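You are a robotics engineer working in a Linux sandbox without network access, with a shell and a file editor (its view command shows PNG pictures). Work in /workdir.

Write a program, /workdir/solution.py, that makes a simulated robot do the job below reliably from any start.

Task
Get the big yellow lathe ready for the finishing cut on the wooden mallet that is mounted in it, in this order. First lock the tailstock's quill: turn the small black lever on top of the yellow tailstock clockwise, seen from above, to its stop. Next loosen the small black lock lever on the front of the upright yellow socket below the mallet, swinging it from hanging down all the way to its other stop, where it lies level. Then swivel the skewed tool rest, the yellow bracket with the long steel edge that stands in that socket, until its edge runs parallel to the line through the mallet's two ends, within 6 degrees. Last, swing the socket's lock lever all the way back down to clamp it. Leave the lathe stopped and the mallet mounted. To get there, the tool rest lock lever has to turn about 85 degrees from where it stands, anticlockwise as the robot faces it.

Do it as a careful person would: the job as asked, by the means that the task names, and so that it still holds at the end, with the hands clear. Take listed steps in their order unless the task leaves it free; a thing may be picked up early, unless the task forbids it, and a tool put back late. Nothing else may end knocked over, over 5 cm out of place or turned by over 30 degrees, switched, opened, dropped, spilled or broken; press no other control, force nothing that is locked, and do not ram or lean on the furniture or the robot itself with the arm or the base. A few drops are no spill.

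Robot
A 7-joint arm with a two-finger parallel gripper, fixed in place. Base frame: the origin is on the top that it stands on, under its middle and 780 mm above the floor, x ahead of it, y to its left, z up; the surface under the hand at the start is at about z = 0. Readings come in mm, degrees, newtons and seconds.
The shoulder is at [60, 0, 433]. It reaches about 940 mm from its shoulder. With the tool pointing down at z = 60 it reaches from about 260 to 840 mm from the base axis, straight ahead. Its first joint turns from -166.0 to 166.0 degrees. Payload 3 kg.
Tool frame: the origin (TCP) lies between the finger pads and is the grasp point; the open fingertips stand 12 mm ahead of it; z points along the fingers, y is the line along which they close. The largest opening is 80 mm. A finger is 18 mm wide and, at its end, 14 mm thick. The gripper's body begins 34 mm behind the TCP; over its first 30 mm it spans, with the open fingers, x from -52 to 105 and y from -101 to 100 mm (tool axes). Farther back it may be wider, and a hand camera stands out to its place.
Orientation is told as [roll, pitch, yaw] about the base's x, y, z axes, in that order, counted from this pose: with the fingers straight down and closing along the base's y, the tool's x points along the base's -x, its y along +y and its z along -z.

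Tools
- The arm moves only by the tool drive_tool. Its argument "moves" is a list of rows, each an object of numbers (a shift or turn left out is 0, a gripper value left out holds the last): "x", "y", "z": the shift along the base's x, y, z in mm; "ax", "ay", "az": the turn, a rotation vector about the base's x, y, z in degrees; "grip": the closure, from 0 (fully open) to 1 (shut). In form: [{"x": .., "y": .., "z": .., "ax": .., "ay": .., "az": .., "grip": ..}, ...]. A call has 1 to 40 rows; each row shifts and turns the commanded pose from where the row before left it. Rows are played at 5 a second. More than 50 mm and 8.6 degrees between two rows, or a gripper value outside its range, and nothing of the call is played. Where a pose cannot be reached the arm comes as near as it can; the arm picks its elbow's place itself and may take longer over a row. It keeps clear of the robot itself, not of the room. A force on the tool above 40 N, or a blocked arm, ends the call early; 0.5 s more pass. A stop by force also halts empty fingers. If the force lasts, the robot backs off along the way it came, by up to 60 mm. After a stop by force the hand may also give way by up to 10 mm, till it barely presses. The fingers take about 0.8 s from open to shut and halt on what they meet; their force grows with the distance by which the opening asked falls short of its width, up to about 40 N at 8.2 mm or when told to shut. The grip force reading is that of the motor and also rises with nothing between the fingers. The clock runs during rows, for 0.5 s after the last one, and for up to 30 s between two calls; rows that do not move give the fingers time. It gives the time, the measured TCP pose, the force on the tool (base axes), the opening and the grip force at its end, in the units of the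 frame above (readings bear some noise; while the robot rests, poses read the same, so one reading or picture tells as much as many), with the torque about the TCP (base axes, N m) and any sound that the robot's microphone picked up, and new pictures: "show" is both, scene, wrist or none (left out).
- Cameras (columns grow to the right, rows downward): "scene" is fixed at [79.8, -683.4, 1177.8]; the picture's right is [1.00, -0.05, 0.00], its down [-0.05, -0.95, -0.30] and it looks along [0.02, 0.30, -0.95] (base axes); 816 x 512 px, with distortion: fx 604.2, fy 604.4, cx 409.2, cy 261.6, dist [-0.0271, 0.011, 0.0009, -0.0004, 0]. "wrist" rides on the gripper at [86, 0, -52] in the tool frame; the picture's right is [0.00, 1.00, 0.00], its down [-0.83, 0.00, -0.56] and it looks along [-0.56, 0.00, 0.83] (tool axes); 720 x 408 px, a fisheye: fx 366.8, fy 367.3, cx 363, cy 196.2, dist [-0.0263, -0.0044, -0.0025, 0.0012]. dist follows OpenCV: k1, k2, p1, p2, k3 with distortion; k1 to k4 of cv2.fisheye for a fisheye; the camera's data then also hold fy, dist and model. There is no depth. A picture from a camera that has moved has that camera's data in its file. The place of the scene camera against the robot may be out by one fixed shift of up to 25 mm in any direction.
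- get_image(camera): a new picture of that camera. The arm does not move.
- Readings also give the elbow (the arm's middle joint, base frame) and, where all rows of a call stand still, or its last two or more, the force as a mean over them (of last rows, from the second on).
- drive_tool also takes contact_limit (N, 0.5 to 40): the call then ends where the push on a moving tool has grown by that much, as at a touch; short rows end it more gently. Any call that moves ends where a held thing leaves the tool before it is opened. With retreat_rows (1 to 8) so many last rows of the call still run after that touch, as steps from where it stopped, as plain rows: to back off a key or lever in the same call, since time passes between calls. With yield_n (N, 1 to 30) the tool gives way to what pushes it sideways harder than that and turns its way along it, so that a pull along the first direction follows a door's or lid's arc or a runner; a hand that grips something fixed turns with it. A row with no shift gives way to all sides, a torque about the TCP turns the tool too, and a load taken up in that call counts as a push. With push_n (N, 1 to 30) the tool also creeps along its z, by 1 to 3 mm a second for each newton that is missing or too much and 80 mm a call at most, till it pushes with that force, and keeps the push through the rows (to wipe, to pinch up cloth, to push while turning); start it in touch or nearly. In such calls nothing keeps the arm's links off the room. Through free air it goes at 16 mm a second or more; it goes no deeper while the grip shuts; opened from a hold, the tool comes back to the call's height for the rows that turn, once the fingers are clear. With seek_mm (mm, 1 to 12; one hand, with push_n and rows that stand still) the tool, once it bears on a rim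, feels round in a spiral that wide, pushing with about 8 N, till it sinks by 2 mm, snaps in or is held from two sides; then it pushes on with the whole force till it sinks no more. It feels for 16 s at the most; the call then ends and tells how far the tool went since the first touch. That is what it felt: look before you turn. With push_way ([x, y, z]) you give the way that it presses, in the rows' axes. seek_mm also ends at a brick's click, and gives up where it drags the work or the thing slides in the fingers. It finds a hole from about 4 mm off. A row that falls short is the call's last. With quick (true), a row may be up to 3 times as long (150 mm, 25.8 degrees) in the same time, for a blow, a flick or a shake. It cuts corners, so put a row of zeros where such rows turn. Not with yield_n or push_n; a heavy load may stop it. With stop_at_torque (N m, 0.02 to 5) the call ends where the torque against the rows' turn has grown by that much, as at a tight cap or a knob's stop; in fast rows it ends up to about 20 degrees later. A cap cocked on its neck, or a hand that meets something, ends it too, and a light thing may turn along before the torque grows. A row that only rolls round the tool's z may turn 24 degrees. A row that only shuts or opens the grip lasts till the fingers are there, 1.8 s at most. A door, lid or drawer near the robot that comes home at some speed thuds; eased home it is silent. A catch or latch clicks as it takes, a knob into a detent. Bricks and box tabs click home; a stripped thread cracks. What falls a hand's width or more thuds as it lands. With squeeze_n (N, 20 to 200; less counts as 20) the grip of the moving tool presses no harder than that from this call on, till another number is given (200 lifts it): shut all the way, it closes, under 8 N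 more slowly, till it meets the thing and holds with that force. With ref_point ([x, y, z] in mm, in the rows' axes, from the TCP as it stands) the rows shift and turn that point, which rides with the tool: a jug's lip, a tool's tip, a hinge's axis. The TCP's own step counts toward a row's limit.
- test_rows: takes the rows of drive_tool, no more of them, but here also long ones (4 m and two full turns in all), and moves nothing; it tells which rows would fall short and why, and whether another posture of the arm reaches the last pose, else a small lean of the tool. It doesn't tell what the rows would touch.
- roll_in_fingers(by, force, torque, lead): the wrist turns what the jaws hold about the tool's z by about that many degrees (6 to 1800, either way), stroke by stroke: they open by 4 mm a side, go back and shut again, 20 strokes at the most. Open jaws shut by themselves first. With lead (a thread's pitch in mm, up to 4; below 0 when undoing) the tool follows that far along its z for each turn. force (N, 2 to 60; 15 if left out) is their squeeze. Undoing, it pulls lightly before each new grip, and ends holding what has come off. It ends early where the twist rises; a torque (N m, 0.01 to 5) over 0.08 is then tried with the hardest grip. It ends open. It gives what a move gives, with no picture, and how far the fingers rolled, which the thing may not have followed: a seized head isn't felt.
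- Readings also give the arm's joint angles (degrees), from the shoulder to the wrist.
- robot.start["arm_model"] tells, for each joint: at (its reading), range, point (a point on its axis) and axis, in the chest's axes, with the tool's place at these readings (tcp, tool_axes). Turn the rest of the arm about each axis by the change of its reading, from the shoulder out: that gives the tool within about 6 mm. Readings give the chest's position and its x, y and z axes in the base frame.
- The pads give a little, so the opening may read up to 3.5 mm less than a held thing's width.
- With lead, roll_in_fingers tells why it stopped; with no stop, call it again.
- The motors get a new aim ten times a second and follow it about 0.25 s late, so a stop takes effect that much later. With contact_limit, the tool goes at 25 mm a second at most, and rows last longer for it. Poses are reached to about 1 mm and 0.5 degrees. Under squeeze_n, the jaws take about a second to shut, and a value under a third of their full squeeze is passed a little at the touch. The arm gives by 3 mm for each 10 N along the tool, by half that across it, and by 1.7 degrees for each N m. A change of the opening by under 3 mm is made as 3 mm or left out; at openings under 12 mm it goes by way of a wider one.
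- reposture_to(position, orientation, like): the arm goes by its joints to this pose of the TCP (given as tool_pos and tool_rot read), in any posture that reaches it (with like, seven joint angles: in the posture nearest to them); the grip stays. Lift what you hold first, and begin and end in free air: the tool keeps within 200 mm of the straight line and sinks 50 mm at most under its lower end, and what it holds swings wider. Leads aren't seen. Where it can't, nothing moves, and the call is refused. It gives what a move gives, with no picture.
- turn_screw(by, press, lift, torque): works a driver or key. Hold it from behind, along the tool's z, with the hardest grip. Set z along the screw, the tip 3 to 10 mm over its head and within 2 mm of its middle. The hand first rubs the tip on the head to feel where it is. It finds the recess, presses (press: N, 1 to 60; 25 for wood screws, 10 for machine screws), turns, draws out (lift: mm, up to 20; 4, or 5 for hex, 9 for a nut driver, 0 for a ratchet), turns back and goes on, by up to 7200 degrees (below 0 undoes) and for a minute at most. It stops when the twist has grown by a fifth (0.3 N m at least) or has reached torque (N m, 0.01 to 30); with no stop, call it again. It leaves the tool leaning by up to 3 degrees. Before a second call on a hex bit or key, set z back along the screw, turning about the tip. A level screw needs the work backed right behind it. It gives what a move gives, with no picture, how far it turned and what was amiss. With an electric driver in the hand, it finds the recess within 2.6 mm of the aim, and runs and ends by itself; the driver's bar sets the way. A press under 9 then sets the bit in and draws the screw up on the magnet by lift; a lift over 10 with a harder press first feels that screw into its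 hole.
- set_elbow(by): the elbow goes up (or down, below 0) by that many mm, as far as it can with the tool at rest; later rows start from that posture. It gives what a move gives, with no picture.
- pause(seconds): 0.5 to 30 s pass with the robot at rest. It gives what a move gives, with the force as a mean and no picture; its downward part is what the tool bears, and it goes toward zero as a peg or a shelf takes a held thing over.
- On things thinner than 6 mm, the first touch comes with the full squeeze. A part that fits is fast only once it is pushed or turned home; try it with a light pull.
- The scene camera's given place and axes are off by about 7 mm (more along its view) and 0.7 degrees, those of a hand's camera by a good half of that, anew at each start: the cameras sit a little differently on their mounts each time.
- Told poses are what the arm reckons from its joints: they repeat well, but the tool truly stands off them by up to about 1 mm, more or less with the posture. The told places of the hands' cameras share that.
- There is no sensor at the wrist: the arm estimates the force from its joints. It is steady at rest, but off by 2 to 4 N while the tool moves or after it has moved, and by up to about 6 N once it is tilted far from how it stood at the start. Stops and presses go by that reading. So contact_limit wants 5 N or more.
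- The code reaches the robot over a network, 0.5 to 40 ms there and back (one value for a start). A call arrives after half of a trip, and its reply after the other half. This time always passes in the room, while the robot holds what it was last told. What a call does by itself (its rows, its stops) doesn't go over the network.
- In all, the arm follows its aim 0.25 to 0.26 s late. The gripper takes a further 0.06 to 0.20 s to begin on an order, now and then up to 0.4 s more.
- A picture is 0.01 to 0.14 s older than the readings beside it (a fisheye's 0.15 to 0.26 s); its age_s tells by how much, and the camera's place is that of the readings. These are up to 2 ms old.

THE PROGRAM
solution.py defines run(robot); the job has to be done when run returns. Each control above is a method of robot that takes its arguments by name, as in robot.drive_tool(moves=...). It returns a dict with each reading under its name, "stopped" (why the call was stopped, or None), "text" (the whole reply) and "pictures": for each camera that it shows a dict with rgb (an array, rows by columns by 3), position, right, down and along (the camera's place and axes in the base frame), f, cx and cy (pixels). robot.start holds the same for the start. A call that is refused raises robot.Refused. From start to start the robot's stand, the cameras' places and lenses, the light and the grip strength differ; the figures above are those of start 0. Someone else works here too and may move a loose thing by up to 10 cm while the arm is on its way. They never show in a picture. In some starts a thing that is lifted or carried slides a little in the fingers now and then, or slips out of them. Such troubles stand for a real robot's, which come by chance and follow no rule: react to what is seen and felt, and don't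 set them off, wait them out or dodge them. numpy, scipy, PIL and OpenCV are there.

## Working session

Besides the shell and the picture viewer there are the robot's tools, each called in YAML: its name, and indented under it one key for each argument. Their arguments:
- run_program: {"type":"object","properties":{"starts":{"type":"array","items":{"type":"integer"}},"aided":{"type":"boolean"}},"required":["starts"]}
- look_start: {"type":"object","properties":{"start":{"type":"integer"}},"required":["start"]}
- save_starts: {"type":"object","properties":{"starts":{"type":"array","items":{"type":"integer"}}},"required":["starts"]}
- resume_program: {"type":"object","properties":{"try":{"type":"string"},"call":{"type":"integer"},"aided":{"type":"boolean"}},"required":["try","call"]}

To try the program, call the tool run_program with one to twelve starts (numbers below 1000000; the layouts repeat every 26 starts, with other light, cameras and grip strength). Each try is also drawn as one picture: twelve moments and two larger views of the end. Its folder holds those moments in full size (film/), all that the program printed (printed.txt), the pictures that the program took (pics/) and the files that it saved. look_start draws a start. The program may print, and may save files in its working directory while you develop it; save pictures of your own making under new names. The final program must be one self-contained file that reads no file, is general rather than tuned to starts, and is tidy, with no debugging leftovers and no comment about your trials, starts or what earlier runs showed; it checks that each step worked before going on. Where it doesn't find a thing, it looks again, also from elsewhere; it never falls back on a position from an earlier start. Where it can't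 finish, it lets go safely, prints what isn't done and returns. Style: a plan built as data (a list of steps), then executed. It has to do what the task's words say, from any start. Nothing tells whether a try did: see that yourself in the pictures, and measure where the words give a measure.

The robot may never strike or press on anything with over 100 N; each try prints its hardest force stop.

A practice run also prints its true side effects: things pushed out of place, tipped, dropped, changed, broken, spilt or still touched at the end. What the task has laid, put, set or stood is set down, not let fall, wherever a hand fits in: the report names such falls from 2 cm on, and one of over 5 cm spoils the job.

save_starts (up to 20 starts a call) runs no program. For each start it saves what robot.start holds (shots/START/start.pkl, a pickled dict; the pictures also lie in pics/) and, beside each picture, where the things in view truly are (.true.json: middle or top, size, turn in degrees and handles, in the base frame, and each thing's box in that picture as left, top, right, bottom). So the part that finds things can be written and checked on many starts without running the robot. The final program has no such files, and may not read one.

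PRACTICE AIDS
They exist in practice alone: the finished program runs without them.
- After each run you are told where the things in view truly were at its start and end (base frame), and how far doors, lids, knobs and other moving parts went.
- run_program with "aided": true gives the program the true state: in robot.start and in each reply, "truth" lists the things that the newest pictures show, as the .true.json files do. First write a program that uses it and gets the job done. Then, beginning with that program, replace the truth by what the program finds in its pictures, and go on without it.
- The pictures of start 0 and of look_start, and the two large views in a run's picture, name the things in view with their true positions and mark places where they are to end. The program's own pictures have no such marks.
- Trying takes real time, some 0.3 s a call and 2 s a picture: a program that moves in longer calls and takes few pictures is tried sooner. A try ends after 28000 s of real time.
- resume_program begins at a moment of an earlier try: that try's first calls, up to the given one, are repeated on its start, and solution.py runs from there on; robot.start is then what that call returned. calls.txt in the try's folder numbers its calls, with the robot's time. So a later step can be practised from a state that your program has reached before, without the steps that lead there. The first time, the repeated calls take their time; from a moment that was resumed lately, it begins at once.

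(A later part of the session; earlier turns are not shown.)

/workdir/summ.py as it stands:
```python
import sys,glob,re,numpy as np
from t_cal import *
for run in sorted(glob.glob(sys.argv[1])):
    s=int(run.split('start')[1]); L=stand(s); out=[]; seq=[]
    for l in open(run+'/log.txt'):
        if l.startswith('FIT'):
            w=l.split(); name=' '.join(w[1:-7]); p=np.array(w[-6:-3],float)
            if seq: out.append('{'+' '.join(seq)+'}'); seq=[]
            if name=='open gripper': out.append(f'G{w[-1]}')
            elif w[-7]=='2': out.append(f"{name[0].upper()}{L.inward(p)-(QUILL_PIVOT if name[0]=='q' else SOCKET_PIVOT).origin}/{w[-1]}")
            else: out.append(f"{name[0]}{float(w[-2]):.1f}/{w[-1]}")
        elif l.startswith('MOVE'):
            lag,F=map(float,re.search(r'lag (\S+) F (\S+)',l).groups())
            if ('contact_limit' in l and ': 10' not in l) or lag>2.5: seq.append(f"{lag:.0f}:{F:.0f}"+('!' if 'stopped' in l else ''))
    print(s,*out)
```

```bash
cd /workdir && sed -n 420,900p solution.py
```

```text
LOCK_QUILL = Swing(QUILL, goal=-95, tolerance=6, finger=(0, 0, 0), track=(49, 0, 0), trail=20)
START_SOCKET = Swing(SOCKET, goal=68, tolerance=28, finger=(-7, 42, 2), track=(0, 72, -36), trail=-13)
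LOOSEN_SOCKET = Swing(SOCKET, goal=90, tolerance=6, finger=(-9, 40, -2), track=(0, 73, -48), trail=-7)
CLAMP_SOCKET = Swing(SOCKET, goal=0, tolerance=6, finger=(9, 51, 10), track=(0, 68, -50), trail=11)


class Job:
    """What is known of the lathe so far, and the actions and checks that the plan is made of."""

    def __init__(self, robot):
        self.robot, self.hand = robot, Hand(robot)
        self.attempt = 0
        self.lathe = self.overview = self.skew = None
        self.pivots = {}

    def go_to(self, pose, grip=OPEN):
        """Travels to a pose; the space under the tool rest is entered and left by way of the front."""
        low_now, low_then = self.hand.pose.origin[2] < BELOW_REST, pose.origin[2] < BELOW_REST
        way = [] if low_now == low_then else [SIDE_VIEW, FRONT_GATE] if low_now else [FRONT_GATE, SIDE_VIEW]
        self.hand.travel([self.lathe @ point for point in way] + [pose], grip)

    def look_from(self, viewpoint):
        """A new view; each further attempt at a step looks from a different spot."""
        self.go_to(self.lathe @ Frame(OTHER_SPOTS[self.attempt % len(OTHER_SPOTS)]) @ viewpoint)
        return self.hand.view(self.hand.picture())

    def find_lathe(self):
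        """Uses the pictures at hand at first, and new ones from elsewhere at each further attempt."""
        if not self.attempt:
            self.lathe = spot_lathe(*(View(self.robot.start["pictures"][camera]) for camera in CAMERAS))
            return
        self.circle_to(SEARCH_BEARINGS[self.attempt - 1])
        self.lathe = spot_lathe(*(View(self.hand.picture(camera)) for camera in CAMERAS))
        self.circle_to((self.lathe @ OVERVIEW).bearing)

    def circle_to(self, bearing):
        """Carries the hand round the robot's base, high up and with the camera looking outward."""
        bearings = np.linspace(self.hand.pose.bearing, bearing, 8)
        self.hand.travel([Frame(axes=turn(angle * Z)) @ LOOKOUT for angle in bearings], OPEN)

    def confirm_lathe(self):
        self.go_to(self.lathe @ OVERVIEW)
        picture = self.hand.picture()
        self.hand.calibrate(picture)
        self.overview = self.hand.view(picture)
        frame, heading = MALLET.fit([self.overview], spot_lathe(self.overview), (21, 15, 0), 3)
        self.lathe = frame @ Frame(axes=turn(heading * Z))
        self.pivots = {QUILL_LEVER.name: self.lathe @ QUILL_PIVOT, SOCKET_LEVER.name: self.lathe @ SOCKET_PIVOT}

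    def find_lever(self, lever):
        """Places the lever's pivot from the overview and a near view together."""
        name = lever.model.name
        views = [self.overview, self.look_from(lever.viewpoint)]
        self.pivots[name], _ = lever.model.fit(views, self.pivots[name], (12, 12, 9), 3)

    def read_lever(self, lever):
        _, angle = lever.model.fit([self.look_from(lever.viewpoint)], self.pivots[lever.model.name], (0, 0, 2), 2)
        return angle

    def check_lever(self, swing):
        short = (swing.goal - self.read_lever(swing.lever)) * swing.way
        if short > swing.tolerance:
            raise Trouble(f"the {swing.lever.model.name} is {short:.0f} degrees short")

    @contextmanager
    def finger_behind(self, swing):
        """Puts the finger in behind the lever and gives its angle; afterwards backs it off and draws it out."""
        lever, hand = swing.lever, self.hand
        pivot, entry = self.pivots[lever.model.name], self.read_lever(lever) - 15 * swing.way
        self.go_to(pivot @ swing.pose(entry, lever.stand_off), lever.grip)
        try:
            hand.travel([pivot @ swing.pose(entry)], lever.grip, contact_limit=10)
            yield entry
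        finally:
            angles = entry + swing.way * np.arange(10, 140)
            misses = [np.linalg.norm((pivot @ swing.pose(angle)).origin - hand.pose.origin) for angle in angles]
            clear = angles[np.argmin(misses)] - 10 * swing.way
            hand.move([pivot @ swing.pose(clear), pivot @ swing.pose(clear, lever.stand_off)], lever.grip)

    def sweep(self, swing, start, end, step, **limits):
        pivot = self.pivots[swing.lever.model.name]
        angles = np.linspace(start, end, int(abs(end - start) / step) + 2)[1:]
        if not self.hand.move([pivot @ swing.pose(angle) for angle in angles], swing.lever.grip, **limits):
            raise Trouble(f"the {swing.lever.model.name} is blocked")

    def push_briskly(self, swing):
        """One quick stroke, so that the lock does not stay half gripping."""
        with self.finger_behind(swing) as angle:
            self.sweep(swing, angle, swing.goal, 23)

    def push_to_stop(self, swing):
        """Sweeps to near the stop, then goes on in short steps until the finger stalls and the lever pushes back."""
        hand = self.hand
        with self.finger_behind(swing) as angle:
            idle_force, near_stop = hand.force, swing.goal - 6 * swing.way
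            self.sweep(swing, angle, near_stop, 8, contact_limit=25)
            for angle in near_stop + 3 * swing.way * np.arange(10):
                aim, place = hand.aim.origin, hand.pose.origin
                self.sweep(swing, angle, angle + 3 * swing.way, 8, contact_limit=20)
                step = hand.aim.origin - aim
                stalled = (hand.pose.origin - place) @ step < 0.6 * step @ step
                if (idle_force - hand.force) @ unit(step) > (STOP_FORCE if stalled else 1.7 * STOP_FORCE):
                    return
            raise Trouble(f"the stop of the {swing.lever.model.name} was not felt")

    def read_rest(self):
        """The angles of the rest's edge and of the mallet's axis, both taken from one picture."""
        view = self.look_from(OVERVIEW)
        _, mallet = MALLET.fit([view], self.lathe, (6, 6, 0), 3)
        _, edge = TOOL_REST.fit([view], self.pivots[SOCKET_LEVER.name], (0, 6, 0), 2)
        self.skew = edge - mallet
        return edge, mallet

    def square_rest(self):
        """Nudges the rest until it is parallel, each time making up for what the last nudge fell short by."""
        side = shortfall = 0
        for _ in range(3):
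            edge, mallet = self.read_rest()
            if abs(self.skew) < REST_AIM:
                return
            shortfall, side = np.clip(shortfall + side * self.skew, -5, 5), np.sign(self.skew)
            self.nudge_rest(side, edge, mallet + side * (1 - shortfall))

    def nudge_rest(self, side, edge, goal):
        """With the shut fingers, pushes the end of the rest that sticks out toward the mallet."""
        def touching(angle, gap=0, lift=0):
            slope = np.radians(side * angle)
            front = 9 + (114 * np.sin(slope) - 13) / np.cos(slope)
            return self.pivots[SOCKET_LEVER.name] @ Frame((100 * side, front + gap, 130 + lift), grip_axes())

        self.go_to(touching(edge, 20, 105), SHUT)
        try:
            self.hand.travel([touching(edge, 20)], SHUT, contact_limit=10)
            if not self.hand.move([touching(goal)], SHUT, contact_limit=12):
                raise Trouble("the tool rest does not swivel freely")
        finally:
            back = self.hand.pose @ Frame(15 * X)
            self.hand.move([back, back @ Frame(-120 * Z)], SHUT)

    def check_rest(self):
        self.read_rest()
        if abs(self.skew) > REST_TOLERANCE:
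            raise Trouble(f"the tool rest is {abs(self.skew):.1f} degrees off parallel")

    def withdraw(self):
        if self.pivots:
            self.go_to(self.lathe @ OVERVIEW)


@dataclass
class Step:
    """Calls on the job, made in order; any that raises Trouble has the step tried again."""
    name: str
    calls: list[Callable]
    subject: tuple = ()
    attempts: int = 3


PLAN = [
    Step("find the lathe", [Job.find_lathe, Job.confirm_lathe], attempts=1 + len(SEARCH_BEARINGS)),
    Step("find the quill lever", [Job.find_lever], (QUILL,)),
    Step("lock the quill", [Job.push_to_stop, Job.check_lever], (LOCK_QUILL,)),
    Step("find the socket lever", [Job.find_lever], (SOCKET,)),
    Step("start loosening the socket lever", [Job.push_briskly, Job.check_lever], (START_SOCKET,)),
    Step("swing the socket lever up to its stop", [Job.push_to_stop, Job.check_lever], (LOOSEN_SOCKET,)),
    Step("swivel the tool rest parallel to the mallet", [Job.square_rest, Job.check_rest]),
    Step("clamp the socket lever", [Job.push_to_stop, Job.check_lever], (CLAMP_SOCKET,)),
    Step("see that the tool rest stayed parallel", [Job.check_rest]),
]


def carry_out(job, step):
    for attempt in range(step.attempts):
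        job.attempt = attempt
        try:
            for call in step.calls:
                call(job, *step.subject)
            return True
        except (Trouble, job.robot.Refused) as trouble:
            print(f"{step.name}: {trouble}")
    return False


def run(robot):
    job = Job(robot)
    for index, step in enumerate(PLAN):
        if not carry_out(job, step):
            print("Not done:", "; ".join(left.name for left in PLAN[index:]))
            carry_out(job, Step("withdraw the hand", [Job.withdraw]))
            return
    print(f"Done: quill locked, tool rest clamped {abs(job.skew):.1f} degrees off the mallet's axis.")
```

```bash
cd /workdir && python3 summ.py 'runs/025_*' 2>&1 | tail -60
```

```text
101 G0.78 m-2.1/0.26 Q[-0.2 -0.3  0.8]/0.74 q-14.1/0.69 {3:5 3:4 3:4 3:5 5:10 7:14} q-94.7/0.58 S[-1.7  0.5  0.8]/0.67 s-2.9/0.67 {4:10} s59.7/0.56 s59.8/0.56 {2:8 2:8 2:9 2:8 3:14 5:20} s90.3/0.66 m1.0/0.37 t19.2/0.7 {1:2} m1.0/0.37 t2.5/0.64 m1.0/0.36 t2.5/0.63 s90.2/0.67 {3:8 3:8 3:8 3:7 4:11 6:17 8:22} s-2.8/0.66 m1.0/0.37 t2.6/0.63
104 G0.84 m0.7/0.29 Q[-1.   0.8  2.5]/0.68 q-13.9/0.71 {2:6 2:6 2:6 3:11 6:18} q-93.8/0.54 S[-2.9 -0.1 -0.6]/0.65 s-3.9/0.66 {3:12} s60.2/0.56 s60.2/0.56 {2:10 2:9 1:10 2:10 3:15 5:21} s90.0/0.65 m0.9/0.39 t19.2/0.7 {1:2} m1.0/0.39 t1.7/0.66 m1.0/0.39 t1.7/0.65 s90.1/0.65 {4:8 4:7 4:8 4:8 4:8 6:12 8:16 10:21} s-4.0/0.65 m0.9/0.41 t1.8/0.65
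111 G0.81 m0.7/0.27 Q[-2.   2.9  2.7]/0.75 q-13.9/0.71 {2:6 3:6 4:4 4:4 6:13 9:21} q-94.1/0.53 S[-4.6  1.2 -0.2]/0.63 s-2.6/0.64 {5:10} s57.2/0.56 s57.4/0.56 {3:8 3:8 3:9 3:8 3:10 5:15 6:21} s90.3/0.62 m0.9/0.38 t19.2/0.71 {1:3} m0.9/0.39 t2.3/0.67 m0.9/0.38 t2.3/0.67 s90.4/0.6 {3:8 3:8 3:8 3:8 3:8 5:11 7:17} s-3.0/0.63 m0.9/0.39 t2.3/0.67
115 G0.81 m-1.2/0.28 Q[-0.6  1.3  1.9]/0.76 q-13.9/0.72 {3:8 3:6 3:6 3:6 5:12 8:19} q-94.3/0.55 S[-2.8  1.2  0.8]/0.64 s-2.6/0.66 {4:12} s58.9/0.57 s59.2/0.56 {2:9 2:10 2:10 2:11 3:12 5:18} s90.0/0.65 m1.0/0.39 t19.2/0.72 {1:1} m0.9/0.37 t2.5/0.68 m1.0/0.38 t2.5/0.68 s90.2/0.65 {4:8 5:8 5:8 5:8 4:7 6:12 8:17} s-2.2/0.65 m1.1/0.37 t2.4/0.67
121 G0.77 m0.6/0.28 Q[-1.2  2.   0.8]/0.74 q-14.0/0.71 {3:7 3:7 3:6 4:7 7:10 9:21} q-93.8/0.55 S[-3.1  0.8 -0.9]/0.6 s-2.5/0.67 {4:14} s58.6/0.59 s58.6/0.58 {2:10 2:9 2:8 2:10 3:14 4:19} s90.3/0.66 m0.9/0.37 t19.1/0.7 {0:6} m0.9/0.38 t1.5/0.66 m0.9/0.38 t1.6/0.66 s90.2/0.66 {3:9 3:11 3:9 3:9 3:11 5:15 8:20} s-2.3/0.67 m0.9/0.38 t1.5/0.67
125 G0.87 m-1.2/0.29 Q[-0.7  0.4  0.5]/0.74 q-13.9/0.69 {3:6 3:5 3:7 3:7 5:13 8:18} q-94.2/0.56 S[-1.1  0.3  0.2]/0.67 s-3.2/0.68 {3:10} s59.6/0.59 s59.7/0.59 {2:10 2:9 2:8 2:9 3:15 5:20} s90.3/0.67 m0.9/0.37 t19.2/0.72 {1:2 3:2} m0.9/0.37 t2.0/0.68 m0.9/0.37 t2.0/0.67 s90.6/0.62 {3:9 3:8 3:9 4:11 5:16 7:19} s-3.9/0.67 m0.8/0.37 t2.0/0.67
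142 G0.84 m0.6/0.26 Q[-0.   0.2 -0.6]/0.73 q-13.9/0.67 {2:7 3:7 3:8 4:8 5:13 7:14 9:20} q-94.3/0.58 S[-0.7  0.1  0.2]/0.62 s-1.9/0.69 {5:13} s57.8/0.58 s57.6/0.57 {2:11 2:9 2:9 2:10 4:14 6:20} s90.5/0.69 m1.0/0.35 t19.5/0.67 {1:2} m1.0/0.35 t1.6/0.62 m0.9/0.34 t1.7/0.61 s90.4/0.69 {4:6 3:6 4:6 4:6 5:7 7:12} s-2.5/0.66 m0.9/0.35 t1.7/0.62
91 G0.79 m-2.1/0.27 Q[-0.6  0.9  1.5]/0.73 q-13.9/0.7 {2:8 2:7 2:7 3:8 6:16} q-94.1/0.54 S[-2.4  0.3 -0.6]/0.66 s-2.6/0.68 {5:12} s56.1/0.58 s56.5/0.57 {2:9 3:9 3:9 3:9 3:11 5:17} s90.1/0.66 m0.9/0.37 t19.1/0.72 {1:3} m0.8/0.37 t2.6/0.69 m0.8/0.37 t2.6/0.69 s90.3/0.65 {2:8 2:6 2:7 3:7 3:10 5:15 7:19} s-2.5/0.68 m0.9/0.38 t2.6/0.68
```

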